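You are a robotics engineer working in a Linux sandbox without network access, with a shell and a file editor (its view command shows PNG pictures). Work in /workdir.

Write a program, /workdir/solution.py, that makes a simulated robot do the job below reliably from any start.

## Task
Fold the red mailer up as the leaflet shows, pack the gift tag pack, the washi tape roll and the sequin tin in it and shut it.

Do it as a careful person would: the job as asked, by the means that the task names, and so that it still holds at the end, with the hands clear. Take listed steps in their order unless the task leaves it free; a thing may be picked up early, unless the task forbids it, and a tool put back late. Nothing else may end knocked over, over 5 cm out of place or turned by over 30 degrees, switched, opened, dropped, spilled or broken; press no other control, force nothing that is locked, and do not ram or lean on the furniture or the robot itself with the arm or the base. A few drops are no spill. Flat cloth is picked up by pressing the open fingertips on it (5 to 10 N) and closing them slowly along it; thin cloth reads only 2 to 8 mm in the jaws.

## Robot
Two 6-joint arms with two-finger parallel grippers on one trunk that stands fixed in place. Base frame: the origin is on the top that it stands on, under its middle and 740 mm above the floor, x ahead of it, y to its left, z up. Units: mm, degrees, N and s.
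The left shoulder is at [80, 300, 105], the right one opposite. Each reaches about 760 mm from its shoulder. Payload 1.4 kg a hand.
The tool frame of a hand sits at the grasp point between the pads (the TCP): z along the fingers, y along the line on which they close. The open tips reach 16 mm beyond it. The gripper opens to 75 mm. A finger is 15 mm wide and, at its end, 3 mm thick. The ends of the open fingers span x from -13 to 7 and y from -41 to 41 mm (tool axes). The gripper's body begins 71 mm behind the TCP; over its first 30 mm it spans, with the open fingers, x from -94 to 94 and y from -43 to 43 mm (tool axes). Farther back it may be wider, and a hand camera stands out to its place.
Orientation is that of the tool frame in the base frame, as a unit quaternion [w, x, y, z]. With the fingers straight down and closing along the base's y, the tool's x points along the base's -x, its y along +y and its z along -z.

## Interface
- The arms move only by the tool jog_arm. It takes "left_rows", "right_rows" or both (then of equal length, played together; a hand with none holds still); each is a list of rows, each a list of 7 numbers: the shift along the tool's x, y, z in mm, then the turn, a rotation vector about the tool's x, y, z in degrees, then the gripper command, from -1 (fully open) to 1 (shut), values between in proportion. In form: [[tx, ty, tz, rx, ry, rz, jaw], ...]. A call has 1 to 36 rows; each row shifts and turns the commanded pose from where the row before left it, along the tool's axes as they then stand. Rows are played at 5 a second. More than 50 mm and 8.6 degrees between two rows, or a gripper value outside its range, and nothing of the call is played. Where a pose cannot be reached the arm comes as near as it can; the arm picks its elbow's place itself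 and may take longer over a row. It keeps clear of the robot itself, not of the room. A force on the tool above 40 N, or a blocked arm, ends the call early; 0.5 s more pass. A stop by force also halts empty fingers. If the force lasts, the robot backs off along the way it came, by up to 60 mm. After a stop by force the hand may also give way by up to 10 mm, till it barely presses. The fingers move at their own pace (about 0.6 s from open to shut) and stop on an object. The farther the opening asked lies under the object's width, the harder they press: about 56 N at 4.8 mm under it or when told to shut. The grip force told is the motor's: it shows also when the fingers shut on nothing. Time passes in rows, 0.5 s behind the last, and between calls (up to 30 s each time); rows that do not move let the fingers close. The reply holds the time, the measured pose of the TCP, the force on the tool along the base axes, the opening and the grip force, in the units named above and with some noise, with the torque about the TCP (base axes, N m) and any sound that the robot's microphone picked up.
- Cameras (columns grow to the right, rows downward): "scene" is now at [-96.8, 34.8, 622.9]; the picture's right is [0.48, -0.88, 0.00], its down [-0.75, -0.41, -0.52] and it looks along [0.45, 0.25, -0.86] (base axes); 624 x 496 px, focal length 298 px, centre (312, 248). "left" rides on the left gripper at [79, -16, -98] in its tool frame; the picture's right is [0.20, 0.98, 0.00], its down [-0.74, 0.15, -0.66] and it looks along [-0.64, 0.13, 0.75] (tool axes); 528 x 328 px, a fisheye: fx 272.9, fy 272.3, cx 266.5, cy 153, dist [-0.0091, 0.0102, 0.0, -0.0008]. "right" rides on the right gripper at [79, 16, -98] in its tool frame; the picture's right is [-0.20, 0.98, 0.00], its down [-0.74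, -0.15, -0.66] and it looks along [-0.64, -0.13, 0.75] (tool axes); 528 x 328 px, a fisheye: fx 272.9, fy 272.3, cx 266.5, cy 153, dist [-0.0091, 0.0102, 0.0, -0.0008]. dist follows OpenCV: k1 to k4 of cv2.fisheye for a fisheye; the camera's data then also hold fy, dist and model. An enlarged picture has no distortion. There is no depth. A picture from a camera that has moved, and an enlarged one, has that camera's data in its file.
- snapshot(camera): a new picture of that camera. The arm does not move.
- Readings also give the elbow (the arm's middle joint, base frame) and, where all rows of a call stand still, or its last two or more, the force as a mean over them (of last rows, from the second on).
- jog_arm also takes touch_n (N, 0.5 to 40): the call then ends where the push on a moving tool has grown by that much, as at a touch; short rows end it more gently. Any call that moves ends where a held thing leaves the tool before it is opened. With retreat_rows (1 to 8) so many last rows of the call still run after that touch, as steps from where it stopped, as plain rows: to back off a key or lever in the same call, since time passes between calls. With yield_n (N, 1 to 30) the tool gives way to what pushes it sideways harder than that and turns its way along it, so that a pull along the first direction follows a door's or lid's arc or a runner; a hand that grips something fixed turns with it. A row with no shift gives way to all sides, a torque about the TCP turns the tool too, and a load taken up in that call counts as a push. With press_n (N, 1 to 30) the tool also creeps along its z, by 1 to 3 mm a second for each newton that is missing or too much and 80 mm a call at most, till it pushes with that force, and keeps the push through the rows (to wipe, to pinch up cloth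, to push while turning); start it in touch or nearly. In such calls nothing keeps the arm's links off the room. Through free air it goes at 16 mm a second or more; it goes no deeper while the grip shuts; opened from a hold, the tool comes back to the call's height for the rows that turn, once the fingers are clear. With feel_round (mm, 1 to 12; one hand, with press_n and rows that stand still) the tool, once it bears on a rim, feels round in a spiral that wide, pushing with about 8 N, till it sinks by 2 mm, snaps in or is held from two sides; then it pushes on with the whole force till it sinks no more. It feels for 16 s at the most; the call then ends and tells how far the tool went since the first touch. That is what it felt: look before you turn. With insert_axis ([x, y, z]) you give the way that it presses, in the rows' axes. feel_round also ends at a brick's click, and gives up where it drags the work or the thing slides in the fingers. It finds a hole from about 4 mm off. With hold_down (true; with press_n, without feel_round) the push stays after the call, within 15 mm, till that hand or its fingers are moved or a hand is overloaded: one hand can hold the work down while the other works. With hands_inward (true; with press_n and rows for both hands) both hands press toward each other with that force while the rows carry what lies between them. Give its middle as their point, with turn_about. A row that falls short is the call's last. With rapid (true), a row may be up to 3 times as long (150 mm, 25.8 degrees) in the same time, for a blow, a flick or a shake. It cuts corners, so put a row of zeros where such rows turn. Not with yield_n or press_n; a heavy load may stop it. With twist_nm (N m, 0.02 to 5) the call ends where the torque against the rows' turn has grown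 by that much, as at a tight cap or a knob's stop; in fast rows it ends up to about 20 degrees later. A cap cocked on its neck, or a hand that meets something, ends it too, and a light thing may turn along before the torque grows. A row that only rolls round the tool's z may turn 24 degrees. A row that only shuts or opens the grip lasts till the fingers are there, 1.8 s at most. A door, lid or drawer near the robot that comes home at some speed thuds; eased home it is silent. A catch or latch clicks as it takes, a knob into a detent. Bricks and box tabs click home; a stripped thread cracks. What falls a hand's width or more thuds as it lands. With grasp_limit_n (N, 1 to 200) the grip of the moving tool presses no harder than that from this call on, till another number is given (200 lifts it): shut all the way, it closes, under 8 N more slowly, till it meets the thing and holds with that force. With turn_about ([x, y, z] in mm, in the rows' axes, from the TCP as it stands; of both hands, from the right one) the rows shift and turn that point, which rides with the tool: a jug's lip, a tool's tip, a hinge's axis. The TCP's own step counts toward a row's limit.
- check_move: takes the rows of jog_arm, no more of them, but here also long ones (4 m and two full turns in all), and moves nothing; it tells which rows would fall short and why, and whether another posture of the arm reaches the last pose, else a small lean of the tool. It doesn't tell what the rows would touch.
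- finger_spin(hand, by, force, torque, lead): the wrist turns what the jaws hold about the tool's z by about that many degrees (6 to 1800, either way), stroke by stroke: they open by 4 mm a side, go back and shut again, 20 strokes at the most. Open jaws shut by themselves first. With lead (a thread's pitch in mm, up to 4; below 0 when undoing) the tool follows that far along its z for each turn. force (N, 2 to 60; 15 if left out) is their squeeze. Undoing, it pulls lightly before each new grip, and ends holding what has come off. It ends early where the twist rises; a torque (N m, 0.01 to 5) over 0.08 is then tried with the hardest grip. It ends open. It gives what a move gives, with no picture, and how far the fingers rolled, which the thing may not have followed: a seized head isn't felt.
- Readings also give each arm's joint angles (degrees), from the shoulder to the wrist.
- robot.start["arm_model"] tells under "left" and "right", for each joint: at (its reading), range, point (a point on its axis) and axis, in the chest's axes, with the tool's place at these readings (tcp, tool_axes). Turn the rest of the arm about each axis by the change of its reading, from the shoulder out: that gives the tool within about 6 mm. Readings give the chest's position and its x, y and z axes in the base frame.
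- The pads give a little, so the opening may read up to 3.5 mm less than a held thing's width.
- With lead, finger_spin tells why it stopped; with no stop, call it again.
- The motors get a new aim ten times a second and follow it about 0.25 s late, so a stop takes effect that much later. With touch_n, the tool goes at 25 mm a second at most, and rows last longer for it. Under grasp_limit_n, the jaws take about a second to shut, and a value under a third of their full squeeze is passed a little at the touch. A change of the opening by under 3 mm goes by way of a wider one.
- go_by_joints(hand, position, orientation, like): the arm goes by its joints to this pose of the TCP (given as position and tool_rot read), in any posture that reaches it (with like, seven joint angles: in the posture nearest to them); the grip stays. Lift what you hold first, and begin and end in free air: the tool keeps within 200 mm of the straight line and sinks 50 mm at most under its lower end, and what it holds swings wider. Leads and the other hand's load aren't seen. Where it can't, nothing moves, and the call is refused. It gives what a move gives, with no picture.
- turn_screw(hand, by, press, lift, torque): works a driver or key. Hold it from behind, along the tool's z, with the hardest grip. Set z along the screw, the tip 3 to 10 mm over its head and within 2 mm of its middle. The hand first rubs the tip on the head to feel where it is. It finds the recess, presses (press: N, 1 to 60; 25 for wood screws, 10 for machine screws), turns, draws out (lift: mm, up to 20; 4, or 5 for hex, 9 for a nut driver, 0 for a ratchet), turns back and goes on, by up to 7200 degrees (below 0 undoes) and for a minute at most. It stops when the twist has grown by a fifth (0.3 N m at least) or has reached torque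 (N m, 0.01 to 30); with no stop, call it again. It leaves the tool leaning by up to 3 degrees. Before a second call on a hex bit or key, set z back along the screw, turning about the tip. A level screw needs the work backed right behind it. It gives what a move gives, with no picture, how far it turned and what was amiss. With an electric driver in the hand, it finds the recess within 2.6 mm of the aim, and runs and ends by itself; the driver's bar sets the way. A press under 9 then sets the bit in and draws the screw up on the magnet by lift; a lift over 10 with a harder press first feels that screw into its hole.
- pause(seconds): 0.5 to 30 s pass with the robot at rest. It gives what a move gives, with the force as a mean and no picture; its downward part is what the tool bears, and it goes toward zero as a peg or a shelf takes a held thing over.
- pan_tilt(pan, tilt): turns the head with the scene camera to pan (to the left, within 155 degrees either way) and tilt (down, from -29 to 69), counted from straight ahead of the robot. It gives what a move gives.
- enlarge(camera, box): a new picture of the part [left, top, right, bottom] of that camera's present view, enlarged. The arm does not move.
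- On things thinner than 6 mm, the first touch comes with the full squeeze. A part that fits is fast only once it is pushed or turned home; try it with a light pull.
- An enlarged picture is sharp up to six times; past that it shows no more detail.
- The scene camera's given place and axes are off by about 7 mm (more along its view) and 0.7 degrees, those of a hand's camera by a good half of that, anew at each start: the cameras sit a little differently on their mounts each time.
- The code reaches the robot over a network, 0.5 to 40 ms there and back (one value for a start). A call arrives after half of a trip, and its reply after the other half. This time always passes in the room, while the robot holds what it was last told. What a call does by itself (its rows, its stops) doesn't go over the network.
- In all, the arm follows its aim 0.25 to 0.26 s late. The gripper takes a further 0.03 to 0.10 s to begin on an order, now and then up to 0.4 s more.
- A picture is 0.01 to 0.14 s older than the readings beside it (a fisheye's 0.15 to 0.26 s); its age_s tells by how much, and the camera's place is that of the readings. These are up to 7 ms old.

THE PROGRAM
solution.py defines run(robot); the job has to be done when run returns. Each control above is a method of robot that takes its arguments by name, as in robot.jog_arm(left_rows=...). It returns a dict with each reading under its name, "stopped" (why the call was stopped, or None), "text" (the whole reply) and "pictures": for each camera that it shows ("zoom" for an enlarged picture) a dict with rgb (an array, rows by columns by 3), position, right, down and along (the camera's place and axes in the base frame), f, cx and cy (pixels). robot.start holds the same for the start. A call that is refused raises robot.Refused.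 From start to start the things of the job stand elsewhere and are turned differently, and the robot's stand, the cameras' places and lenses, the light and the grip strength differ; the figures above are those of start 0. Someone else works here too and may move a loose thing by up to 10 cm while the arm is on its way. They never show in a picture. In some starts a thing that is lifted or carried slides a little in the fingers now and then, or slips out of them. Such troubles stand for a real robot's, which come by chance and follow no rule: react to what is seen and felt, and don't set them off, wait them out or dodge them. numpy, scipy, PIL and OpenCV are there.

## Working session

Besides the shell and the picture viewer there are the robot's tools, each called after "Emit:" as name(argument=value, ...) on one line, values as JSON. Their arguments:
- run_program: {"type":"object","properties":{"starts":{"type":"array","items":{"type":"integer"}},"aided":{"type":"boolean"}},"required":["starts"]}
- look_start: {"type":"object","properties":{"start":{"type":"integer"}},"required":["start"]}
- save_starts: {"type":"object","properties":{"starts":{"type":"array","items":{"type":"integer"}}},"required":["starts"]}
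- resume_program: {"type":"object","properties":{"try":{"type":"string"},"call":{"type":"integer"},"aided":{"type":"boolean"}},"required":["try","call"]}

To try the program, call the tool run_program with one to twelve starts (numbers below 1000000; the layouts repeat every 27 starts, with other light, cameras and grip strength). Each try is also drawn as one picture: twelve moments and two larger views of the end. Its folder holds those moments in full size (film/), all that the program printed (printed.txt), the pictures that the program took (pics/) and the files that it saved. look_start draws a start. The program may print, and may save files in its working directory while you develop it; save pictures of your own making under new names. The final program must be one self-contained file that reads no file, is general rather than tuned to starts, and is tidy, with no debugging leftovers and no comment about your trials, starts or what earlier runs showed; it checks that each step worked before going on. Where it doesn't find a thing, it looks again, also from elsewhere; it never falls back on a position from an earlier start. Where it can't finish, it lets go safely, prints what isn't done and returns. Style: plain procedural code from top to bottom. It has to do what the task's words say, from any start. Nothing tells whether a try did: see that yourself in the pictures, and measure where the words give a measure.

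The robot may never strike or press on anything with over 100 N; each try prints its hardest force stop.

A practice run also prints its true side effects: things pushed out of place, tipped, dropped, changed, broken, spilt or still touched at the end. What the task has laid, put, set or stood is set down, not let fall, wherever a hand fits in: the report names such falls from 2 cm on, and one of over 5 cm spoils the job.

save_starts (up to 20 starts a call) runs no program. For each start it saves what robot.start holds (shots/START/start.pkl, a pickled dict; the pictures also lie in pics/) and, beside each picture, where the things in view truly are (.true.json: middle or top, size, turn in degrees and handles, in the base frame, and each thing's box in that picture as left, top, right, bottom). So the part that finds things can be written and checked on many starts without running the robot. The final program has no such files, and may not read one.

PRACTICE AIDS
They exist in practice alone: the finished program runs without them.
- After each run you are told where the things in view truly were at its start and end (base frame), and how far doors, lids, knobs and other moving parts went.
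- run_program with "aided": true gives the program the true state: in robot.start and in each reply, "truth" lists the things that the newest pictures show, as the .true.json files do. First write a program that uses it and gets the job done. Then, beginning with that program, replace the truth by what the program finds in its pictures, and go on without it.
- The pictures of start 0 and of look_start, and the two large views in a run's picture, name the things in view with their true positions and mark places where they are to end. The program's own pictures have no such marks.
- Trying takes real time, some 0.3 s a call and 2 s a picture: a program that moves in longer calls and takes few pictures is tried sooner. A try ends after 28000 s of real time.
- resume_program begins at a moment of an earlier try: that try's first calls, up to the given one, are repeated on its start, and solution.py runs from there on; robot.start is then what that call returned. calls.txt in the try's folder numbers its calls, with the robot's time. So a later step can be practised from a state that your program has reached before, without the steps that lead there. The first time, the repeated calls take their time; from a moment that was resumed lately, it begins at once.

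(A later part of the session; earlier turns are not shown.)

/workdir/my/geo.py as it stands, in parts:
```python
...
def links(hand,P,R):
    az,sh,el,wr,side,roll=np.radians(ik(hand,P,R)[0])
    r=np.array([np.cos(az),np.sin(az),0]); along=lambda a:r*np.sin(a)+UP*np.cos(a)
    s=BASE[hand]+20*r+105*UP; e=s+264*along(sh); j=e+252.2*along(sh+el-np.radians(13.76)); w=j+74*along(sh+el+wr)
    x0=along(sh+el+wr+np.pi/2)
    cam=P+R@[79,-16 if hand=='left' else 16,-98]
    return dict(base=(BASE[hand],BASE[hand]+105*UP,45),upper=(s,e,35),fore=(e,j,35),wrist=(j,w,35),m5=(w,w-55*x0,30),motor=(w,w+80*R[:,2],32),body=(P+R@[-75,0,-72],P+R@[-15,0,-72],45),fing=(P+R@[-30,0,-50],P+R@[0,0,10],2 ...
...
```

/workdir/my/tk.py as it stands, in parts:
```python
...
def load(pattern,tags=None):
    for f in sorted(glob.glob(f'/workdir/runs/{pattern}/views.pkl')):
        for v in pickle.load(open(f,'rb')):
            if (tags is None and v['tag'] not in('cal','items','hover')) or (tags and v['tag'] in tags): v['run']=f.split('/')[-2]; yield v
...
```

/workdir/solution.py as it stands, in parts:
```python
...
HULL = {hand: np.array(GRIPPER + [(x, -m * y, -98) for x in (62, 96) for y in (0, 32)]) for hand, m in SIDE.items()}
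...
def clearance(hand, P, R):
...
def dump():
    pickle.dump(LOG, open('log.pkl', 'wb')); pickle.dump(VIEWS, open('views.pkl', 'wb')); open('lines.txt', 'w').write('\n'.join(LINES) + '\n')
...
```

```bash
cd /workdir; cat > /tmp/a.py <<'E'
import pickle,sys,glob,re,numpy as np
sys.path.insert(0,'/workdir');sys.path.insert(0,'/workdir/my')
import solution as s, geo
from scipy.spatial.transform import Rotation as Rot
np.set_printoptions(precision=0,suppress=True,linewidth=200)
ev=[]
for n in (7,8,34,35):
    L=pickle.load(open(f'runs/083_start{n}/log.pkl','rb'))
    for i,e in enumerate(L):
        r=e['r']
        ks=[k for k in r if 'reach' in k]
        if ks and 'body' in r[ks[0]]:
            h=ks[0].split()[0]
            w,x,y,z=r[h+'_tool_rot'];R=Rot.from_quat([x,y,z,w]).as_matrix();P=np.array(r[h+'_position'])
            if not any(np.linalg.norm(P-q[1])<4 for q in ev): ev.append((h,P,R,r[h+'_width'],n))
D=pickle.load(open(glob.glob('/workdir/runs/011*/**/cm.pkl',recursive=True)[0],'rb'))
for mode,paths,text,jaw in D:
    e=[(int(m[2]),m[3],float(m[4]),m[0]) for m in re.findall(r'(left|right) hand would fall short: [^(]*\((row) (\d+): ([^;]*); short by ([\d.]+)',text)]
    if not e or mode!='pole': continue
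    k,why,short,h=min(e)
    if k<8 or 'meet' not in why or 'other' in why: continue
    f=min(short/ max(np.linalg.norm(paths[h][k-1][0]-paths[h][k-2][0]),1),1)
    ev.append((h,paths[h][k-1][0]*(1-f)+paths[h][k-2][0]*f,paths[h][k-1][1],37.5*(1-jaw[h]),'cm'))
pickle.dump(ev,open('/tmp/ev.pkl','wb'))
for h,P,R,w,n in ev:
    L=geo.links(h,P,R); out=[]
    for k,(a,b,r) in L.items():
        p=np.linspace(a,b,10); d=np.hypot(p[:,0],p[:,1])-r; out.append((round(d.min()),k,round(p[d.argmin(),2])))
    pts=P+s.HULL[h]@R.T; d=np.hypot(pts[:,0],pts[:,1])
    print(n,h,P,round(w),'clr %.0f'%s.clearance(h,P,R),sorted(out)[:3],'hull',round(d.min()),pts[d.argmin()],s.HULL[h][d.argmin()])
E
python3 /tmp/a.py
```

```text
7 left [ 75. 144.  65.] 74 clr 30 [(33, 'm5', 201), (40, 'fore', 286), (40, 'wrist', 286)] hull 39 [ 31.  23. 133.] [ -95  -45 -100]
7 left [ 78. 136.  57.] 74 clr 32 [(51, 'm5', 199), (54, 'body', 112), (54, 'fore', 283)] hull 47 [ 44.  17. 132.] [ -95  -45 -100]
7 left [ 58. 148.  31.] 75 clr 25 [(21, 'm5', 164), (30, 'fore', 250), (30, 'wrist', 250)] hull 30 [13. 28. 99.] [ -95  -45 -100]
8 left [ 66. 124.  57.] 75 clr 54 [(51, 'fore', 273), (51, 'wrist', 273), (52, 'body', 104)] hull 54 [54.  3. 95.] [-95 -45 -72]
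8 left [ 64. 128.  54.] 75 clr 52 [(51, 'fore', 269), (51, 'wrist', 269), (52, 'body', 99)] hull 53 [52.  7. 90.] [-95 -45 -72]
34 right [76. 78. 23.] 75 clr 157 [(36, 'fore', 290), (51, 'cam', 109), (63, 'stalk', 113)] hull 50 [ 50.   1. 111.] [ 62  32 -98]
34 right [65. 68. 30.] 75 clr 149 [(16, 'fore', 295), (38, 'cam', 119), (46, 'stalk', 126)] hull 34 [ 34.  -7. 119.] [ 62  32 -98]
34 right [74. 73. 23.] 75 clr 154 [(26, 'fore', 290), (48, 'cam', 110), (58, 'stalk', 117)] hull 45 [ 45.  -4. 111.] [ 62  32 -98]
34 right [ 85. -44. 112.] 75 clr 78 [(25, 'body', 192), (31, 'm5', 286), (32, 'wrist', 281)] hull 29 [ 24. -15. 186.] [-45  48 -75]
34 right [ 84. -48. 111.] 75 clr 76 [(25, 'body', 192), (30, 'm5', 285), (32, 'wrist', 281)] hull 30 [ 24. -18. 185.] [-45  48 -75]
34 right [71. 52. 51.] 75 clr 136 [(27, 'fore', 312), (46, 'body', 124), (53, 'cam', 141)] hull 42 [ 22.  36. 124.] [  5  48 -75]
34 right [89. 78. 23.] 75 clr 158 [(43, 'fore', 291), (66, 'cam', 109), (75, 'body', 97)] hull 64 [ 64.  -1. 111.] [ 62  32 -98]
34 right [71. 60. 33.] 75 clr 141 [(21, 'fore', 296), (46, 'cam', 125), (50, 'body', 105)] hull 42 [ 40. -12. 124.] [ 62  32 -98]
34 right [ 80. -38. 113.] 75 clr 81 [(25, 'body', 194), (35, 'wrist', 284), (36, 'm5', 288)] hull 26 [ 23. -12. 191.] [-45  48 -75]
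34 right [ 79. -44. 113.] 75 clr 78 [(24, 'body', 194), (36, 'm5', 289), (36, 'wrist', 283)] hull 28 [ 23. -17. 190.] [-45  48 -75]
34 right [ 79. -48. 113.] 74 clr 75 [(23, 'body', 194), (35, 'm5', 288), (37, 'wrist', 284)] hull 30 [ 22. -20. 190.] [-45  48 -75]
35 left [ 66. 129.  39.] 75 clr 50 [(51, 'body', 84), (51, 'fore', 253), (51, 'wrist', 253)] hull 51 [51.  8. 75.] [-95 -45 -72]
cm left [ 57.  68. 123.] 0 clr 63 [(-20, 'm5', 298), (-16, 'body', 205), (21, 'motor', 213)] hull 9 [  4.  -8. 188.] [-95 -25 -57]
cm left [95. 50. 75.] 0 clr 131 [(-14, 'body', 143), (27, 'wrist', 253), (28, 'fore', 310)] hull 13 [ 12.  -3. 127.] [-95   0 -57]
cm left [ 80.  70. 120.] 0 clr 59 [(-23, 'm5', 279), (-16, 'body', 187), (22, 'motor', 225)] hull 2 [  1.   2. 164.] [-95 -25 -57]
cm left [ 32.  45. 107.] 0 clr 59 [(-5, 'body', 203), (30, 'fing', 99), (36, 'motor', 200)] hull 5 [ -1.   5. 208.] [-95  25 -57]
cm left [96. 63. 93.] 0 clr 120 [(-18, 'body', 148), (-1, 'fore', 320), (-1, 'wrist', 320)] hull 2 [  2.  -0. 172.] [ -95    0 -100]
cm left [51. 41. 59.] 0 clr 118 [(42, 'fing', 49), (53, 'body', 124), (55, 'cam', 168)] hull 54 [  7.  53. 170.] [ 62 -32 -98]
cm left [36. 52. 43.] 0 clr 88 [(40, 'fing', 34), (47, 'body', 110), (60, 'm5', 229)] hull 53 [34. 40. 33.] [ 0 -6 14]
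cm left [176.  35.  31.] 0 clr 105 [(1, 'm5', 147), (32, 'wrist', 129), (34, 'body', 54)] hull 37 [ 10.  36. 155.] [ -66   22 -195]
cm left [109.  37.  26.] 0 clr 103 [(26, 'm5', 183), (49, 'body', 84), (59, 'motor', 120)] hull 48 [27. 40. 59.] [  5 -48 -75]
cm left [ 45.  57. 112.] 0 clr 117 [(-16, 'm5', 278), (20, 'body', 182), (28, 'fore', 352)] hull 24 [-10.  22. 173.] [  5 -48 -75]
cm left [ 46.  57. 103.] 0 clr 59 [(-19, 'body', 195), (6, 'm5', 293), (26, 'motor', 198)] hull 11 [-10.   2. 185.] [-95 -25 -57]
cm left [106.  95.  84.] 0 clr 81 [(14, 'm5', 228), (60, 'fore', 305), (60, 'wrist', 305)] hull 69 [ 35.  59. 125.] [  5 -48 -75]
cm left [122.  31.  24.] 0 clr 156 [(17, 'cam', 112), (29, 'stalk', 112), (86, 'body', 94)] hull 13 [ 13.   0. 108.] [ 96 -32 -98]
cm left [33. 52. 56.] 0 clr 116 [(2, 'm5', 244), (18, 'body', 141), (33, 'motor', 152)] hull 17 [  7.  15. 145.] [-45 -48 -75]
cm left [ 50.  32. 109.] 0 clr 91 [(8, 'cam', 218), (20, 'stalk', 218), (38, 'fing', 100)] hull 20 [-20.   2. 227.] [ 96 -32 -98]
cm left [50. 26. 77.] 0 clr 128 [(-14, 'body', 174), (29, 'motor', 173), (32, 'fing', 68)] hull 6 [  2.  -6. 175.] [-95  25 -57]
cm left [45. 35. 20.] 0 clr 95 [(33, 'fing', 12), (44, 'body', 86), (65, 'motor', 108)] hull 46 [39. 25. 11.] [ 0 -6 14]
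cm left [59. 35. 52.] 0 clr 83 [(43, 'fing', 43), (45, 'body', 124), (65, 'motor', 135)] hull 50 [ 50.   7. 147.] [-45 -48 -75]
cm left [21. 40. 99.] 0 clr 96 [(20, 'fing', 92), (44, 'body', 158), (70, 'motor', 177)] hull 32 [17. 27. 92.] [ 0 -6 14]
cm left [41. 45. 43.] 0 clr 121 [(37, 'body', 112), (39, 'fing', 33), (62, 'cam', 147)] hull 33 [ 30.  15. 126.] [  5 -48 -75]
cm left [116.  26.  32.] 0 clr 114 [(22, 'body', 109), (43, 'wrist', 198), (46, 'm5', 202)] hull 14 [ 14.  -4. 130.] [ -95  -45 -100]
cm left [ 76.  50. 107.] 0 clr 63 [(-13, 'body', 190), (-11, 'm5', 284), (23, 'motor', 195)] hull 12 [  6. -11. 173.] [-95 -25 -57]
cm left [ 26.  30. 104.] 0 clr 142 [(11, 'body', 175), (18, 'fing', 94), (40, 'motor', 191)] hull 8 [  1.   7. 186.] [  5 -48 -75]
cm left [32. 30. 77.] 0 clr 94 [(21, 'fing', 70), (35, 'body', 136), (63, 'motor', 158)] hull 36 [32. 17. 70.] [ 0 -6 14]
cm left [32. 52. 23.] 0 clr 106 [(29, 'body', 103), (31, 'm5', 212), (38, 'fing', 13)] hull 29 [ 18.  22. 117.] [-45 -48 -75]
cm left [ -3.  30. 122.] 0 clr 148 [(-15, 'body', 208), (-14, 'm5', 312), (4, 'motor', 217)] hull 9 [  8.   3. 151.] [-37 -10 -15]
cm left [56. 39. 57.] 0 clr 107 [(44, 'fing', 48), (60, 'cam', 170), (69, 'body', 114)] hull 59 [51. 28. 47.] [ 0 -6 14]
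cm left [82. 59. 69.] 0 clr 82 [(6, 'cam', 167), (18, 'stalk', 167), (72, 'body', 140)] hull 4 [  4.  -1. 169.] [ 96 -32 -98]
cm left [105.  44.  63.] 0 clr 59 [(-5, 'body', 133), (20, 'm5', 228), (40, 'motor', 139)] hull 15 [  7.  14. 111.] [-95 -25 -57]
cm left [39. 55. 60.] 0 clr 71 [(26, 'body', 135), (44, 'fing', 57), (45, 'motor', 147)] hull 29 [ 23.  18. 151.] [-45 -48 -75]
cm left [73. 31. 80.] 0 clr 111 [(19, 'body', 182), (38, 'motor', 164), (40, 'm5', 236)] hull 16 [  8.  14. 208.] [ -95  -45 -100]
cm left [ 94.  44. 109.] 0 clr 132 [(-25, 'body', 171), (3, 'fore', 342), (3, 'wrist', 342)] hull 3 [  1.  -2. 169.] [-95   0 -72]
cm left [49. 29. 88.] 0 clr 94 [(-14, 'body', 183), (29, 'motor', 181), (32, 'fing', 101)] hull 8 [  5.  -5. 187.] [-95  25 -57]
cm left [10. 44. 99.] 0 clr 85 [(20, 'fing', 93), (45, 'body', 153), (70, 'motor', 177)] hull 34 [15. 30. 93.] [ 0 -6 14]
cm left [59. 26. 51.] 0 clr 110 [(40, 'fing', 42), (59, 'body', 112), (90, 'cam', 152)] hull 53 [49. 19. 42.] [ 0 -6 14]
cm left [140.  69.  14.] 0 clr 25 [(66, 'body', 106), (93, 'm5', 184), (100, 'motor', 95)] hull 63 [49. 40. 98.] [-95 -45 -72]
cm left [66. 50. 69.] 0 clr 105 [(-11, 'fore', 298), (-6, 'wrist', 219), (-3, 'motor', 219)] hull 6 [  3.  -5. 246.] [ -22    0 -195]
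cm left [105.  89.  75.] 0 clr 64 [(-1, 'm5', 229), (9, 'body', 132), (49, 'wrist', 224)] hull 35 [ 16.  31. 130.] [-95   0 -72]
cm left [56. 25. 26.] 0 clr 134 [(38, 'cam', 132), (39, 'fing', 16), (46, 'body', 93)] hull 36 [  6.  36. 135.] [ 62 -32 -98]
cm left [78. 43. 53.] 0 clr 67 [(6, 'body', 142), (29, 'm5', 240), (35, 'motor', 147)] hull 1 [  1.   1. 168.] [ -95  -45 -100]
cm left [111.  85.  38.] 0 clr 53 [(26, 'body', 104), (29, 'm5', 199), (41, 'wrist', 198)] hull 21 [ 15.  14. 121.] [ -95  -45 -100]
cm left [50. 41. 35.] 0 clr 75 [(19, 'cam', 156), (31, 'stalk', 156), (41, 'fing', 27)] hull 16 [  6.  15. 167.] [ 96 -32 -98]
cm left [30. 36. 71.] 0 clr 57 [(22, 'fing', 66), (58, 'body', 112), (94, 'cam', 137)] hull 39 [33. 21. 68.] [ 0 -6 14]
cm left [10. 37. 95.] 0 clr 115 [(15, 'body', 197), (16, 'fing', 88), (39, 'motor', 184)] hull 17 [  8.  15. 220.] [-95 -45 -72]
cm left [139.  34.  16.] 0 clr 95 [(43, 'cam', 50), (55, 'stalk', 50), (90, 'body', 73)] hull 42 [ 2. 42. 49.] [ 96 -32 -98]
cm left [62. 35. 67.] 0 clr 65 [(-1, 'body', 165), (38, 'motor', 152), (44, 'fing', 119)] hull 10 [ 10.   4. 163.] [-95 -25 -57]
cm left [50. 34. 33.] 0 clr 98 [(36, 'fing', 24), (47, 'body', 97), (74, 'motor', 108)] hull 49 [39. 29. 23.] [ 0 -6 14]
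cm left [121.  66.  21.] 0 clr 70 [(13, 'fore', 239), (13, 'wrist', 230), (16, 'motor', 165)] hull 17 [ 13. -12. 179.] [ -66  -22 -195]
cm left [42. 40. 18.] 0 clr 96 [(33, 'fing', 10), (58, 'body', 76), (91, 'motor', 89)] hull 46 [37. 27. 11.] [ 0 -6 14]
cm left [17. 50. 82.] 0 clr 38 [(21, 'body', 167), (27, 'fing', 75), (55, 'motor', 161)] hull 33 [-16.  28. 203.] [-95  45 -72]
cm left [84. 25. 46.] 0 clr 147 [(15, 'stalk', 139), (19, 'cam', 134), (30, 'body', 109)] hull 16 [ -7.  14. 125.] [ 62 -32 -98]
cm left [101.  68. 114.] 0 clr 36 [(9, 'body', 192), (39, 'm5', 254), (48, 'motor', 186)] hull 13 [  1.  13. 171.] [-95 -45 -72]
cm left [59. 36. 56.] 0 clr 90 [(18, 'cam', 161), (30, 'stalk', 161), (47, 'fing', 47)] hull 26 [  8.  24. 165.] [ 62 -32 -98]
cm left [51. 36. 34.] 0 clr 73 [(35, 'body', 116), (39, 'fing', 25), (52, 'motor', 127)] hull 35 [ 30.  19. 130.] [-45 -48 -75]
cm left [68. 36. 92.] 75 clr 58 [(20, 'body', 195), (51, 'motor', 183), (55, 'fing', 113)] hull 17 [ 12.  12. 204.] [-95 -45 -72]
cm left [112.  26.  98.] 75 clr 136 [(-28, 'm5', 245), (15, 'wrist', 234), (17, 'motor', 223)] hull 32 [ 28.  16. 126.] [  5 -48 -75]
cm left [ 56.  39. 103.] 75 clr 133 [(18, 'body', 173), (20, 'stalk', 203), (34, 'cam', 191)] hull 28 [ 23. -16. 165.] [  5 -48 -75]
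cm left [95. 64. 78.] 75 clr 79 [(-25, 'm5', 231), (13, 'wrist', 228), (16, 'motor', 228)] hull 28 [-16.  23. 247.] [ -66  -22 -195]
cm left [128.  51.  90.] 75 clr 115 [(18, 'cam', 117), (26, 'm5', 250), (30, 'stalk', 117)] hull 20 [ -8.  19. 108.] [ 96 -32 -98]
cm left [50. 36. 99.] 75 clr 130 [(-27, 'm5', 262), (-21, 'fore', 339), (-21, 'wrist', 339)] hull 8 [  7.  -5. 297.] [ -66  -22 -195]
cm left [129.  28.  88.] 75 clr 143 [(7, 'cam', 154), (19, 'stalk', 154), (76, 'body', 157)] hull 4 [  4.  -1. 145.] [ 96 -32 -98]
cm left [127.  17.  52.] 75 clr 111 [(42, 'fore', 290), (53, 'body', 98), (68, 'motor', 120)] hull 54 [ 52. -13. 111.] [-45 -48 -75]
cm left [175.  33.  19.] 75 clr 135 [(16, 'm5', 141), (31, 'wrist', 134), (33, 'body', 41)] hull 28 [ 17.  22. 153.] [ -66   22 -195]
cm left [71. 33. 80.] 75 clr 93 [(48, 'body', 153), (57, 'fing', 71), (67, 'motor', 170)] hull 53 [ 52.  -7. 170.] [-45 -48 -75]
cm left [57. 51. 67.] 75 clr 32 [(13, 'body', 138), (48, 'fing', 92), (53, 'motor', 135)] hull 26 [-11.  24. 154.] [-95  25 -57]
cm left [99. 67. 71.] 75 clr 22 [(51, 'body', 164), (95, 'motor', 152), (96, 'fing', 90)] hull 64 [ 25.  59. 157.] [-95 -25 -57]
cm left [ 88.  33. 111.] 75 clr 79 [(6, 'body', 205), (40, 'm5', 301), (45, 'motor', 204)] hull 13 [  1.  13. 201.] [-95 -45 -72]
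cm left [145.  21. 121.] 75 clr 145 [(9, 'cam', 156), (21, 'stalk', 156), (54, 'm5', 283)] hull 13 [ 11.   7. 144.] [ 96   0 -98]
cm left [60. 60. 29.] 75 clr 67 [(57, 'body', 93), (59, 'm5', 204), (65, 'fing', 21)] hull 53 [ 22.  48. 108.] [  5 -48 -75]
cm left [130.  81.  74.] 75 clr 69 [(36, 'fore', 299), (36, 'wrist', 299), (37, 'body', 129)] hull 27 [ 26.   6. 142.] [ -95  -45 -100]
cm left [124.  95. 107.] 75 clr 52 [(44, 'body', 90), (69, 'm5', 145), (74, 'motor', 120)] hull 40 [10. 39. 97.] [-95  45 -72]
cm left [36. 31. 79.] 75 clr 108 [(-8, 'body', 171), (19, 'm5', 267), (23, 'fing', 70)] hull 3 [  0.   3. 217.] [ -95   45 -100]
cm left [91. 77. 42.] 75 clr 91 [(34, 'fore', 275), (34, 'wrist', 192), (37, 'motor', 192)] hull 34 [ 34.   1. 215.] [ -22  -22 -195]
cm left [68. 73. 56.] 75 clr 51 [(24, 'm5', 243), (28, 'body', 149), (53, 'motor', 152)] hull 24 [ 24.   6. 177.] [ -95  -45 -100]
cm left [30. 39. 63.] 75 clr 70 [(23, 'fing', 56), (57, 'body', 114), (61, 'cam', 172)] hull 39 [30. 25. 56.] [ 0 -6 14]
cm left [193.  85.  57.] 75 clr 45 [(81, 'm5', 200), (106, 'body', 143), (109, 'wrist', 160)] hull 95 [ 86.  39. 145.] [ -95  -45 -100]
cm left [85. 22. 87.] 75 clr 135 [(14, 'fore', 327), (21, 'body', 155), (24, 'wrist', 245)] hull 20 [ 18.  -8. 138.] [  5 -48 -75]
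cm left [73. 34. 66.] 75 clr 61 [(30, 'body', 165), (55, 'motor', 163), (57, 'fing', 57)] hull 30 [ 29. -10. 177.] [-95 -45 -72]
cm left [120.  36.  20.] 75 clr 106 [(21, 'body', 106), (62, 'm5', 206), (63, 'motor', 111)] hull 35 [32. 14. 89.] [-95 -25 -57]
```

```bash
cd /workdir; sed -n 118,250p runs/083_start32/lines.txt | cut -c1-200
```

```text
ear r 124,-32,32 F 1,-2,-1 w0 (274,1,270) F82 B71 fe+55 be+-10 fe-97 be-83
ear r 91,-26,33 F 1,-2,-1 w0 (274,1,270) F82 B71 fe+102 be+-10 fe-97 be-83
ear r 60,-53,26 F 0,0,0 w0 (274,1,270) F82 B71 fe+166 be+-10 fe-97 be-83
5s r 60,-53,26 F -0,1,0 w0 (274,1,270) F82 B71 fe+166 be+-10 fe-97 be-83
free r 168,-18,54 F -2,-0,-1 w0 (274,1,270) F82 B71 fe+98 be+-10 fe-97 be-83
LOOK turn_in_ear (274,1,270) F83 B72 be+-14 be-90 fe-90 fe+99 mis0  | err
by r 134,97,15 F -0,-1,0 w0 (274,1,269) F82 B71 fe+98 be+-10 fe-97 be-83
ear r 122,35,35 F 2,3,0 w0 (274,1,269) F82 B79 fe+98 be+59 fe-97 be-83
ear r 88,29,42 F 2,0,-1 w0 (274,1,269) F82 B74 fe+98 be+104 fe-97 be-83
ear r 59,50,37 F 3,-3,2 w0 (274,1,269) F82 B68 fe+98 be+150 fe-97 be-83
5s r 59,50,37 F 2,-2,2 w0 (274,1,269) F82 B68 fe+98 be+150 fe-97 be-83
free r 166,10,63 F -1,-0,-1 w0 (274,1,269) F82 B68 fe+98 be+88 fe-97 be-83
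LOOK turn_in_ear (274,1,270) F83 B70 be+89 be-90 fe-90 fe+90 mis0  | err
behind r 85,106,39 F 3,1,1 w0 (275,2,270) F82 B70 fe+98 be+88 fe-97 be-83
square r 80,69,36 F 3,7,0 w0 (273,1,269) F83 B92 fe+98 be+88 fe-97 be-83
free r 146,87,46 F -2,-3,1 w0 (273,1,269) F83 B85 fe+98 be+88 fe-97 be-83
LOOK erect_side (274,1,270) F83 B86 be+90 be-90 fe-90 fe+90 mis20  | err
tilted r 252,3,14 F 1,0,-1 w0 (274,4,269) F81 B84 fe+98 be+88 fe-97 be-83 o-7 tilt8
under r 212,3,14 F 1,1,-0 w0 (274,4,269) F81 B84 fe+98 be+88 fe-97 be-83 o-7 tilt8
upright l -39,-64,25 F 2,-1,18 w2 (274,3,270) F90 B84 fe+98 be+88 o+9 t+6 i+5 fe-97 be-83
roll r 176,-7,78 F 0,-1,-2 w0 (274,3,270) F90 B84 fe+98 be+88 o+39 t+8 i+7 fe-97 be-83
roll r 95,-10,105 F 1,-1,-2 w0 (274,3,270) F90 B84 fe+98 be+89 o+89 t+6 i+5 fe-97 be-83
roll r 64,-10,78 F 1,-1,3 w0 (274,3,270) F90 B84 fe+98 be+92 o+91 t+71 i+12 fe-97 be-83
open r 89,-9,78 F -1,1,2 w58 (274,3,270) F90 B84 fe+97 be+88 o+83 t+82 i+9 fe-97 be-83
comb r 76,-9,61 F 1,0,4 w58 (274,3,270) F90 B85 fe+97 be+102 o+91 t+84 i+20 fe-97 be-83
comb r 75,-7,44 F -1,-0,2 w50 (274,3,270) F90 B85 fe+98 be+90 o+90 t+89 i+34 fe-97 be-83
comb r 80,-6,34 F 0,-0,3 w40 (274,3,270) F90 B86 fe+94 be+90 o+89 t+98 i+43 fe-97 be-83
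comb r 84,-6,27 F 1,-0,1 w30 (274,3,270) F90 B86 fe+91 be+90 o+89 t+98 i+57 fe-97 be-83
STOP stopped in row 1 (left hand): the force on the tool passed its limit at 40 N (the readings are from after the stop); the commanded pose is now the measured one []
SETBACK build_side stopped in row 1 (left hand): the force on the tool passed its limit at 40 N (the readings are from after the stop); the commanded pose is now the measured one
LOOK erect_side (287,4,267) F54 B84 be+90 be-90 fe-90 fe+90 o+53 t+41 i+59 mis60  | err
astride l -36,-82,21 F -1,0,0 w75 (288,3,267) F52 B82 fe+86 be+88 o+51 t+45 i+55 fe-97 be-83
held l -38,-70,23 F 0,-0,13 w2 (274,3,270) F82 B80 fe+86 be+88 o+50 t+45 i+55 fe-97 be-83
LOOK steady_front (274,3,271) F83 B81 be+90 be-90 fe-90 fe+90 o+53 t+41 i+59 mis14  | err
behind r 78,107,42 F 1,1,1 w0 (274,3,270) F82 B80 fe+86 be+87 o+50 t+45 i+55 fe-97 be-83
square r 78,68,37 F 2,5,-1 w0 (270,1,269) F83 B92 fe+86 be+88 o+51 t+45 i+55 fe-97 be-83
free r 145,94,47 F -1,-2,0 w0 (270,1,269) F83 B85 fe+86 be+88 o+51 t+45 i+55 fe-97 be-83
LOOK erect_side (270,2,269) F83 B86 be+90 be-90 fe-90 fe+90 o+53 t+41 i+59 mis0  | err
upright l -39,-65,23 F 2,0,15 w2 (271,-0,269) F90 B83 fe+86 be+88 o+51 t+45 i+55 fe-97 be-83
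by r 128,-17,67 F 7,1,1 w72 (276,6,273) F91 B84 fe+87 be+88 w+11 o+51 t+45 i+55 fe-96 be-83
catch r 90,-34,63 F 2,0,-0 w72 (279,10,275) F91 B78 fe+88 be+88 w+94 o+62 t+49 i+56 fe-96 be-83
catch r 75,-33,60 F 1,1,1 w72 (278,10,274) F91 B78 fe+89 be+88 w+48 o+77 t+49 i+56 fe-96 be-83
catch r 65,-31,54 F 3,-1,-1 w72 (278,10,274) F91 B78 fe+89 be+89 w+48 o+87 t+49 i+56 fe-96 be-83
comb r 71,-32,49 F 2,-1,-0 w60 (276,9,273) F91 B78 w+48 fe-96 be-83
comb r 72,-31,46 F -0,-1,7 w58 (275,8,273) F91 B79 w+48 fe-96 be-83
comb r 74,-32,34 F -5,-1,6 w52 (276,8,273) F91 B80 w+48 fe-96 be-83
STOP stopped in row 2 (right hand): the held thing left the tool; the commanded pose is now the measured one []
comb r 90,-21,21 F -2,-2,0 w32 (275,8,272) F91 B81 w+48 fe-96 be-83
squeeze r 95,-15,24 F -2,0,0 w8 (275,7,272) F91 B81 w+48 fe-96 be-83
drag r 95,-13,15 F 1,-2,7 w9 (275,7,272) F91 B82 w+46 fe-96 be-83
eased r 93,-12,8 F 1,-2,3 w14 (275,7,272) F91 B82 w+46 fe-96 be-83
squeeze r 95,-14,29 F -2,-0,3 w8 (275,7,272) F91 B82 w+45 fe-96 be-83
drag r 95,-11,14 F -2,0,7 w10 (275,7,272) F91 B82 w+45 fe-96 be-83
eased r 93,-12,7 F 0,-2,2 w14 (275,7,272) F91 B82 w+45 fe-96 be-83
squeeze r 95,-14,29 F -1,-1,2 w8 (275,7,271) F91 B82 w+44 fe-96 be-83
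drag r 95,-12,23 F 1,-4,14 w9 (275,6,271) F91 B82 w+44 fe-96 be-83
eased r 94,-12,8 F -2,-1,3 w16 (275,6,271) F91 B82 w+44 fe-96 be-83
done r 99,-54,113 F 1,1,-1 w70 (275,6,271) F91 B82 w+44 fe-96 be-83
LOOK erect_side (292,6,269) F54 B81 be-90 fe-90 mis978 WIDE | err w+-44
astride l -36,-81,21 F 1,-0,1 w75 (292,5,269) F53 B80 w+44 fe-96 be-83
held l -39,-69,23 F 0,-0,15 w2 (272,2,270) F82 B78 w+44 fe-96 be-82
LOOK steady_front (272,2,271) F83 B79 be-90 fe-90 mis975 WIDE | err w+-44
behind r 81,106,41 F 1,1,0 w0 (272,2,270) F82 B78 w+44 fe-96 be-82
square r 80,68,37 F 2,5,-0 w0 (270,1,269) F83 B92 fe-96 be-82
free r 146,90,49 F -1,-2,-1 w0 (270,1,269) F83 B85 w+17 fe-96 be-82
LOOK erect_side (270,1,270) F83 B86 be-90 fe-90 mis587  | err w+-17
upright l -39,-65,24 F 2,-1,14 w2 (270,-0,269) F90 B83 w+17 fe-96 be-82
by r 123,-3,68 F 1,1,0 w72 (270,-0,269) F90 B83 w+46 fe-96 be-82
catch r 89,-8,62 F 3,-0,0 w72 (270,-0,269) F90 B74 w+105 fe-96 be-82
catch r 77,-6,59 F 2,2,0 w72 (270,-0,269) F90 B71 w+59 fe-96 be-82
catch r 63,-6,54 F 3,-0,-1 w72 (270,-0,269) F90 B71 w+58 fe-96 be-82
comb r 68,-5,49 F 2,1,0 w62 (267,-1,268) F91 B72 w+58 fe-96 be-82
comb r 69,-4,48 F -0,-3,12 w62 (267,-1,268) F91 B72 w+58 fe-96 be-82
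comb r 71,-3,47 F -0,-5,17 w61 (267,-1,268) F91 B72 w+58 fe-96 be-82
comb r 72,-3,46 F -0,-6,18 w60 (267,-1,268) F91 B73 w+58 fe-96 be-82
squeeze r 72,-3,44 F -5,-6,15 w59 (268,-1,268) F90 B73 w+58 fe-96 be-82
squeeze r 72,-3,38 F -4,-6,10 w58 (268,-1,268) F90 B74 w+58 fe-96 be-82
squeeze r 73,-2,35 F -7,-4,5 w57 (268,-1,268) F90 B74 w+55 fe-96 be-82
squeeze r 72,-2,33 F -8,-5,6 w56 (268,-2,268) F90 B75 w+53 fe-96 be-82
squeeze r 73,-3,32 F -8,-4,3 w55 (268,-2,269) F90 B75 w+53 fe-96 be-82
squeeze r 73,-4,31 F -7,-4,2 w54 (269,-3,269) F90 B76 w+51 fe-96 be-82
squeeze r 73,-3,30 F -7,-3,1 w53 (269,-4,269) F90 B76 w+50 fe-96 be-82
STOP stopped in row 4 (right hand): the held thing left the tool; the commanded pose is now the measured one []
drag r 78,-1,14 F -1,-1,4 w44 (269,-4,269) F90 B77 w+46 fe-96 be-82
eased r 80,-1,10 F -2,-2,5 w39 (269,-4,269) F90 B78 w+45 fe-96 be-82
squeeze r 92,-3,19 F 2,1,0 w10 (269,-12,268) F91 B79 w+39 fe-96 be-82 tilt2
drag r 93,-4,10 F 1,0,8 w9 (269,-9,269) F91 B82 w+37 fe-96 be-82
eased r 91,-4,9 F 1,-1,3 w14 (270,-9,269) F91 B82 w+36 fe-96 be-82
STOP stopped in row 4 (right hand): the held thing left the tool; the commanded pose is now the measured one []
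squeeze r 93,-6,22 F 2,1,0 w9 (270,-8,269) F91 B82 w+40 fe-96 be-82
drag r 93,-5,16 F 4,-4,15 w9 (270,-8,269) F91 B82 w+39 fe-96 be-82
eased r 89,-1,8 F 4,-3,10 w16 (270,-8,269) F91 B82 w+35 fe-96 be-82
STOP stopped in row 4 (right hand): the held thing left the tool; the commanded pose is now the measured one []
done r 87,-41,111 F 1,0,-2 w70 (270,-8,268) F91 B80 w+44 fe-96 be-82
LOOK erect_side (287,-9,266) F54 B80 be+90 be-90 fe-90 fe+90 o+52 t+31 i+64 mis1008 WIDE | err w+-44
astride l -36,-81,21 F -0,0,2 w75 (288,-10,266) F53 B79 w+44 fe-95 be-82
held l -39,-70,22 F 1,-1,17 w2 (273,1,270) F82 B78 w+44 fe-95 be-82
LOOK steady_front (273,1,271) F83 B79 be+90 be-90 fe-90 fe+90 o+52 t+31 i+64 mis909 WIDE | err w+-44
behind r 77,108,40 F 1,0,1 w0 (273,1,270) F82 B78 w+44 fe-95 be-82
square r 78,69,35 F 2,5,0 w0 (270,-0,269) F82 B92 fe-95 be-82
free r 144,93,47 F -1,-3,1 w0 (270,-0,269) F82 B85 w+20 fe-95 be-82
LOOK erect_side (270,0,270) F83 B86 be+90 be-90 fe-90 fe+90 o+52 t+31 i+64 mis972 WIDE | err w+-20
upright l -40,-64,22 F 1,-1,17 w2 (270,-1,269) F90 B84 w+20 fe-95 be-82
by r 123,-6,65 F 1,2,-0 w72 (271,-1,270) F90 B84 w+44 fe-95 be-82
catch r 89,-11,62 F 3,3,-1 w72 (271,-1,270) F90 B74 w+103 fe-95 be-82
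catch r 76,-9,59 F 1,2,-1 w72 (271,-1,270) F91 B71 w+59 fe-95 be-82
catch r 64,-7,54 F 3,-0,-2 w72 (271,-1,270) F90 B71 w+58 fe-95 be-82
comb r 68,-8,50 F 2,-0,-0 w61 (269,-2,269) F90 B72 w+58 fe-95 be-82
comb r 70,-7,48 F -0,-2,10 w60 (269,-2,269) F90 B72 w+58 fe-95 be-82
comb r 71,-7,45 F -3,-4,12 w58 (269,-2,269) F90 B72 w+58 fe-95 be-82
comb r 72,-6,41 F -5,-7,17 w57 (269,-2,269) F90 B72 w+58 fe-95 be-82
squeeze r 72,-5,40 F -8,-4,12 w57 (269,-2,269) F90 B73 w+58 fe-95 be-82
squeeze r 73,-4,32 F -7,-3,4 w54 (269,-3,269) F90 B73 w+58 fe-95 be-82
squeeze r 74,-4,30 F -9,-3,3 w52 (269,-3,269) F90 B74 w+58 fe-95 be-82
squeeze r 75,-4,28 F -6,-3,1 w50 (269,-4,269) F90 B74 w+57 fe-95 be-82
squeeze r 76,-4,27 F -6,-2,2 w49 (269,-4,269) F90 B75 w+56 fe-95 be-82
squeeze r 76,-4,27 F -6,-2,-0 w47 (269,-4,269) F90 B75 w+55 fe-95 be-82
squeeze r 77,-4,26 F -4,-1,0 w45 (269,-4,269) F90 B76 w+54 fe-95 be-82
drag r 78,-1,10 F -1,-2,4 w46 (269,-4,269) F90 B77 w+51 fe-95 be-82
eased r 78,-1,7 F -2,-2,4 w44 (269,-4,269) F90 B78 w+51 fe-95 be-82
squeeze r 85,-6,18 F 1,2,0 w28 (269,-6,269) F90 B79 w+44 fe-95 be-82
squeeze r 94,-6,19 F 0,0,-0 w9 (269,-5,269) F90 B80 w+44 fe-95 be-82
drag r 93,-4,8 F 2,-1,6 w12 (269,-5,269) F90 B82 w+39 fe-95 be-82
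eased r 91,-1,8 F 5,-1,5 w15 (269,-5,269) F90 B82 w+37 fe-95 be-82
STOP stopped in row 4 (right hand): the held thing left the tool; the commanded pose is now the measured one []
squeeze r 94,-7,23 F 1,1,0 w8 (270,-5,269) F90 B82 w+42 fe-95 be-82
drag r 94,-6,16 F 3,-5,14 w9 (270,-5,269) F90 B82 w+40 fe-95 be-82
eased r 92,-4,7 F 1,-2,5 w14 (270,-5,269) F90 B82 w+36 fe-95 be-82
done r 91,-44,111 F 1,-0,-2 w70 (270,-5,269) F90 B81 w+44 fe-95 be-82
LOOK erect_side (284,-4,268) F76 B80 be-90 fe-90 mis1516 WIDE | err F+20 w+-44
NOT DONE lock a side wall
```

```bash
cd /workdir; cat > /tmp/a.py <<'E'
import pickle,sys,numpy as np
np.set_printoptions(precision=1,suppress=True,linewidth=200)
L=pickle.load(open(sys.argv[1]+'/log.pkl','rb'))
i0=next(i for i,e in enumerate(L) if e['r'].get('stopped') and '40 N' in e['r']['stopped'])
for i in range(i0-22,i0+3):
    r=L[i]['r']
    print(i,round(r['clock'],1),L[i].get('tags'),'L',np.array(r['left_position']),np.array(r['left_ft_force']),r['left_width'],'R',np.array(r['right_position']),np.array(r['right_ft_force']),r['right_width'],r['right_finger_force'],(r.get('stopped') or '')[:30])
E
python3 /tmp/a.py runs/083_start32; cat runs/083_start32/printed.txt | tail; grep -l "40 N" runs/07*/lines.txt runs/08*/lines.txt
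```

```text
230 493.1 None L [205.   40.3  42.4] [-1.6 -1.  14.8] 2.1 R [ 380.2 -151.9   61.1] [-2.9  0.1 -0.2] 0.0 39.5 
231 494.4 ['behind'] L [205.4  40.5  42.3] [-0.1 -3.1 15.2] 2.3 R [ 384.7 -100.1   48.8] [ 1.2 -3.   1.5] 0.0 39.1 
232 496.8 None L [204.9  40.6  42.2] [-1.4  0.4 15.6] 2.1 R [344.3 -96.7  46.3] [ 6.4 -3.8 -0.1] 0.0 38.8 
233 502.3 ['square'] L [204.8  40.8  42.4] [-1.6  1.1 16.5] 2.1 R [343.8 -97.2  46.1] [ 7.2 -3.1  0.1] 0.0 38.9 
234 506.0 ['free', 'L:erect_side'] L [204.7  40.8  42.3] [-0.1  1.1 16.9] 2.1 R [ 361.4 -162.8   55.7] [-2.7  1.8  0.6] 0.0 38.9 
235 508.4 None L [204.7  40.8  42.2] [-0.2  2.4 16.3] 2.1 R [ 277.3 -285.6   36.9] [-0.2 -0.6 -0.7] 0.0 39.7 
236 511.4 None L [209.4  46.8  57.5] [-0.6 -2.8  1.2] 2.1 R [ 276.8 -285.4   37.2] [ 1.1 -0.1  0. ] 0.0 39.0 
237 512.1 None L [209.4  46.8  57.4] [-1.1 -1.6  1.1] 2.1 R [ 272.8 -263.1   19.8] [ 1.9 -1.8 -1.1] 0.0 39.1 
238 513.1 ['tilted'] L [209.4  46.9  57.4] [-0.5 -1.5  1.6] 2.1 R [ 275.4 -262.9   23.9] [ 0.2 -1.1 -1.2] 0.0 38.8 
239 514.6 ['under'] L [209.4  47.   57.3] [-0.6 -2.1  0.8] 2.1 R [ 276.7 -222.    24.8] [ 0.9 -1.1 -0.3] 0.0 39.4 
240 517.4 ['upright'] L [211.4  43.   42.5] [-0.5 -1.8 18.3] 2.1 R [ 277.1 -221.6   25.1] [ 1.1 -1.3 -0.6] 0.0 39.2 
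241 520.1 ['roll'] L [211.4  43.   42.6] [ 1.3 -1.9 17.7] 2.1 R [ 271.5 -186.7   89.5] [-1.  -0.5 -1.8] 0.0 39.5 
242 523.2 ['roll'] L [211.4  43.1  42.6] [-0.4 -2.1 16.9] 2.1 R [ 265.7 -101.7  119.2] [-0.5 -0.9 -1.7] 0.0 39.2 
243 525.4 ['roll'] L [211.5  43.1  42.5] [-0.2 -2.7 15.8] 2.1 R [261.6 -63.3  90.9] [-0.6 -0.8  3.1] 0.0 39.5 
244 526.3 None L [211.5  43.1  42.5] [ 0.6 -1.5 17.5] 2.1 R [261.5 -70.2  90.1] [-0.6 -0.4  1. ] 19.9 0.1 
245 527.3 None L [211.5  43.1  42.5] [-0.3 -0.3 17.6] 2.1 R [263.  -76.4  90. ] [1.4 2.6 2.5] 40.1 0.2 
246 528.2 ['open'] L [211.5  43.1  42.5] [ 0.2 -1.5 17.7] 2.1 R [263.1 -87.4  90.5] [0.5 1.  2.3] 58.1 0.5 
247 530.0 ['comb'] L [211.5  43.1  42.5] [-0.4 -1.8 16.1] 2.1 R [262.8 -74.4  74.2] [ 0.5 -1.2  4. ] 58.0 0.0 
248 531.3 ['comb'] L [211.5  43.1  42.5] [ 0.1 -2.4 17. ] 2.1 R [264.1 -73.6  57.1] [-0.1  0.7  2.2] 50.0 0.1 
249 532.4 ['comb'] L [211.5  43.1  42.5] [-0.6 -0.8 17.8] 2.1 R [265.  -78.4  46.8] [-0.2 -0.1  2.7] 40.1 0.7 
250 533.9 ['comb'] L [211.5  43.1  42.5] [-0.9  0.2 18.6] 2.1 R [264.9 -82.6  39.5] [-0.3 -0.7  1. ] 30.2 1.8 
251 535.3 None L [211.5  43.1  42.5] [-0.1 -1.5 16.5] 2.1 R [266.3 -82.9  40.6] [0.1 2.1 0.5] 32.5 1.3 
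252 536.3 None L [214.9  40.5  44.8] [0.6 0.  1.2] 2.3 R [266.5 -92.6  41.8] [ 0.   0.2 -0.3] 8.4 51.1 stopped in row 1 (left hand): 
253 537.0 None L [214.9  40.5  44.9] [-0.1 -0.3  1.3] 2.3 R [266.5 -92.6  41.7] [-0.8  0.2  0.1] 8.4 50.7 
254 538.3 None L [215.   40.6  44.9] [-0.2 -0.7  0.9] 2.3 R [266.5 -92.6  41.7] [-0.6  0.1  0.2] 40.5 0.0 
setback: stopped in row 1 (left hand): the force on the tool passed its limit at 40 N (the readings are from after the stop); the commanded pose is now the measured one
NOT DONE lock a side wall
runs/077_start5/lines.txt
runs/078_start22/lines.txt
runs/079_start40/lines.txt
runs/079_start41/lines.txt
runs/079_start44/lines.txt
runs/079_start52/lines.txt
runs/083_start32/lines.txt
```

```bash
cd /workdir; for s in 50 53; do echo "## $s"; grep -n "INBOX\|ITEM" runs/083_start$s/lines.txt | cut -c1-220; awk '/^behind r 4/{f=1} f' runs/083_start$s/lines.txt | cut -c1-170 | head -64; done
```

```text
## 50
179:ITEM gift tag pack [-48.   6.  11.] 0
180:INBOX gift tag pack (0.8538617491722107, array([290.8,  41.4,   6. ]), np.int64(174)) (array([292.8,  40.6,  11. ]), 174.0, 0)
189:ITEM washi tape roll [10. 30. 11.] 0
190:INBOX washi tape roll (0.6090874075889587, array([323.1, -17.5,   6. ]), None) (array([324.3, -19.1,  11. ]), 100.0, 0)
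198:ITEM sequin tin [ 35. -18.  11.] 0
199:INBOX sequin tin (0.5040534138679504, array([278.2, -43.2,   6. ]), None) (array([277.5, -44.5,  11. ]), 113.0, 0)
behind r 45,69,38 F -0,2,-1 w0 (260,-15,250) F90 B87 T54 w+91 w-95
LOOK close_lid (261,-14,250) F90 T54 B88 L-6 w+93 w-93 mis269  | err
LOOK close_lid* (259,-16,251) F90 T53 B88 L-4 w+93 w-93 mis0  | err
over l 42,76,224 F 0,2,2 w60 (260,-15,250) F90 B87 L-3 T57 w+91 w-94
lower l 41,10,198 F 1,3,3 w60 (260,-15,250) F90 B88 L10 T74 w+91 w-94
lower l 42,-25,175 F -0,2,2 w60 (260,-15,250) F90 B91 L20 T83 w+91 w-94
lower l 41,-59,145 F 1,3,2 w60 (261,-15,250) F89 B91 L34 T82 w+91 w-94
lower l 42,-53,141 F -1,-1,4 w52 (260,-15,249) F89 B91 L37 T85 w+91 w-94
lower l 42,-45,130 F -1,-3,2 w40 (262,-16,249) F89 B91 L45 T95 w+91 w-94
lower l 42,-51,105 F 3,-3,4 w40 (266,-18,250) F89 B91 L57 T104 w+91 w-94
lower l 41,-51,79 F 1,-3,2 w41 (268,-18,249) F89 B91 L68 T113 w+91 w-94
STOP stopped in row 8 (left hand): the held thing left the tool; the commanded pose is now the measured one []
enter l 41,-19,89 F 1,-0,1 w39 (267,-14,247) F89 B91 L75 T113 w+91 w-94
enter l 40,-19,89 F -1,-1,2 w43 (266,-13,247) F85 B91 L76 T98 w+91 w-94
enter l 40,-17,83 F -2,-2,2 w57 (266,-13,247) F84 B91 L80 T96 w+91 w-94
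enter l 39,-13,80 F -1,-0,4 w72 (266,-13,247) F84 B91 L81 T95 w+91 w-94
shut l 39,-14,75 F 0,0,15 w72 (265,-12,247) F84 B91 L84 T94 w+91 w-92
off l 43,-56,95 F 1,2,-1 w72 (265,-12,247) F84 B91 L84 T94 w+91 w-93
LOOK lid_opening (264,-11,247) F90 T67 B91 L67 w+93 w-93 mis124  | err T-26 F+6 L-17
LOOK lid_opening* (263,-13,247) F90 T88 B90 L85 w+93 w-93 mis0  | err T-6 F+6
squared l 36,-68,43 F -3,-7,-0 w0 (267,-12,246) F84 B91 L84 T94 w+91 w-93
pressed l 31,-43,77 F 1,-3,14 w0 (267,-13,246) F84 B91 L84 T94 w+91 w-93
LOOK lid_opening (265,-12,246) F86 T85 B90 L88 w+93 w-93 mis90  | err T-8
LOOK lid_opening* (265,-14,247) F86 T88 B91 L84 w+93 w-93 mis0  | err T-6
behind r 49,67,39 F -1,4,0 w0 (265,-12,245) F84 B91 L84 T94 w+91 w-93
LOOK close_lid (263,-11,246) F85 T88 B91 L84 w+93 w-93 mis106  | err T-6
LOOK close_lid* (263,-13,246) F85 T87 B91 L84 w+93 w-93 mis0  | err T-6
squared l 39,-68,44 F -2,-6,-0 w0 (266,-12,245) F84 B91 L83 T94 w+91 w-93
pressed l 33,-41,77 F 1,-2,14 w0 (266,-12,245) F84 B91 L84 T94 w+91 w-94
LOOK lid_opening (265,-11,245) F84 T66 B93 L65 w+93 w-93 mis104  | err T-28 L-19
LOOK lid_opening* (263,-13,245) F84 T87 B90 L84 w+93 w-93 mis0  | err T-7
behind r 47,66,40 F -1,3,0 w0 (263,-10,244) F84 B91 L84 T94 w+91 w-94
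LOOK close_lid (263,-9,244) F84 T87 B92 L84 w+93 w-93 mis99  | err T-7
LOOK close_lid* (260,-11,244) F84 T87 B91 L83 w+93 w-93 mis0  | err T-7
squared l 39,-69,45 F -2,-5,-0 w0 (265,-10,243) F84 B91 L83 T94 w+91 w-94
pressed l 34,-42,77 F -1,-3,12 w0 (264,-10,243) F84 B91 L84 T93 w+91 w-94
LOOK lid_opening (264,-9,243) F84 T86 B92 L86 w+93 w-93 mis94  | err T-8
LOOK lid_opening* (261,-11,243) F84 T89 B91 L83 w+93 w-93 mis0  | err
behind r 46,67,39 F -1,0,-1 w0 (259,-7,240) F84 B91 L84 T94 w+91 w-94
LOOK close_lid (260,-6,241) F84 T89 B92 L83 w+93 w-93 mis71  | err
LOOK close_lid* (257,-9,241) F84 T88 B91 L84 w+93 w-93 mis0  | err T-5
squared l 38,-68,43 F -3,-8,-1 w0 (261,-8,240) F84 B91 L83 T94 w+91 w-94
pressed l 38,-38,77 F 1,-4,14 w0 (267,-11,236) F84 B91 L84 T93 w+91 w-94
LOOK lid_opening (267,-9,236) F84 T83 B92 L76 w+93 w-93 mis52  | err T-10 L-8
LOOK lid_opening* (263,-11,236) F84 T89 B90 L83 w+93 w-93 mis0  | err
behind r 48,67,34 F 0,3,0 w0 (263,-8,235) F84 B91 L84 T93 w+91 w-94
LOOK close_lid (264,-6,235) F84 T89 B92 L83 w+93 w-93 mis48  | err
UNREACH left 19 20 (array([ -5.9,   6.2,  93.6,  88.6, -42.3, 102.4]), np.float64(-0.6478099672015389))
LOOK close_lid* (261,-9,235) F84 T88 B90 L83 w+93 w-93 mis0  | err x-3
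squared l 39,-68,44 F -1,-7,-1 w0 (264,-9,234) F84 B91 L84 T93 w+91 w-94
pressed l 33,-58,76 F 1,-4,16 w0 (276,-17,230) F84 B88 L88 T90 w+91 w-96
LOOK lid_opening (272,-12,227) F83 T91 B88 L98 w+93 w-93 mis42  | err L+11
UNREACH left 20 21 (array([ -8.4,  18.1,  79.2,  95.7, -41.3, 109.4]), np.float64(-7.734576869909759))
LOOK lid_opening* (269,-17,228) F83 T89 B88 L86 w+93 w-93 mis0  | err y-4
UNREACH left 0 21 (array([ -8. ,  16.6,  80.9,  94.3, -39.4, 104.2]), np.float64(-6.277697440940045))
NOT DONE shut the lid
## 53
172:ITEM gift tag pack [-47.   5.  11.] 0
173:INBOX gift tag pack (0.8026789426803589, array([284.2,  44.9,   6. ]), np.int64(174)) (array([286.6,  44.2,  11. ]), 175.0, 0)
182:ITEM washi tape roll [12. 27. 11.] 0
183:INBOX washi tape roll (0.5901920795440674, array([315.5, -15.5,   6. ]), None) (array([316.4, -15.9,  11. ]), -143.0, 0)
191:ITEM sequin tin [ 34. -23.  11.] 0
192:INBOX sequin tin (0.22298525273799896, array([269.5, -39.2,   6. ]), None) (array([267.3, -39.7,  11. ]), -174.0, 0)
behind r 47,70,36 F -0,4,-0 w0 (265,-13,251) F89 B84 T52 w+92 w-94
LOOK close_lid (264,-13,251) F90 T54 B86 w+93 w-93 mis194  | err
LOOK close_lid* (266,-17,251) F90 T48 B86 w+93 w-93 mis0  | err y-4
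over l 43,82,225 F 1,1,1 w60 (264,-13,251) F89 B84 T55 w+92 w-94
lower l 45,13,198 F -0,0,1 w60 (264,-13,251) F89 B86 L9 T79 w+92 w-94
lower l 45,-18,177 F 0,2,2 w60 (264,-13,251) F89 B91 L15 T87 w+92 w-94
lower l 44,-50,146 F 1,3,2 w60 (265,-13,250) F89 B91 L31 T88 w+92 w-94
lower l 43,-44,141 F -0,-0,5 w52 (263,-13,250) F89 B91 L33 T94 w+92 w-94
STOP stopped in row 4 (left hand): the held thing left the tool; the commanded pose is now the measured one []
lower l 43,-34,135 F -3,-5,3 w40 (267,-15,251) F89 B91 L38 T107 w+92 w-94
lower l 43,-34,110 F -0,-3,3 w40 (267,-16,251) F89 B91 L46 T124 w+92 w-94
lower l 45,-28,90 F 0,-1,2 w39 (267,-16,251) F89 B91 L51 T137 w+92 w-94
STOP stopped in row 8 (left hand): the held thing left the tool; the commanded pose is now the measured one []
enter l 46,-2,96 F 3,2,3 w40 (265,-11,250) F89 B91 L65 T134 w+92 w-94
enter l 45,1,98 F 1,-1,4 w42 (260,-8,249) F89 B91 L63 T134 w+92 w-94
enter l 44,-1,84 F -1,-1,2 w57 (260,-8,249) F89 B91 L76 T100 w+92 w-94
enter l 44,0,77 F -0,-0,1 w72 (258,-7,249) F88 B91 L83 T96 w+92 w-93
shut l 44,-1,74 F 1,2,15 w72 (258,-7,249) F88 B91 L84 T95 w+92 w-92
off l 44,-42,94 F -2,-0,-1 w72 (258,-7,249) F88 B91 L82 T96 w+92 w-92
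LOOK lid_opening (258,-6,249) F90 T90 B91 L91 w+93 w-93 mis73  | err L+9 T-6
LOOK lid_opening* (259,-10,250) F90 T87 B90 L84 w+93 w-93 mis0  | err y-4 T-9
squared l 39,-64,49 F -1,-4,0 w0 (265,-10,251) F88 B91 L81 T97 w+92 w-92
pressed l 33,-49,64 F 2,-2,14 w0 (270,-10,250) F88 B91 L91 T88 w+92 w-92
LOOK lid_opening (268,-10,250) F89 T86 B91 L91 w+93 w-93 mis81  | err
LOOK lid_opening* (269,-15,250) F89 T87 B91 L91 w+93 w-93 mis0  | err y-5
```

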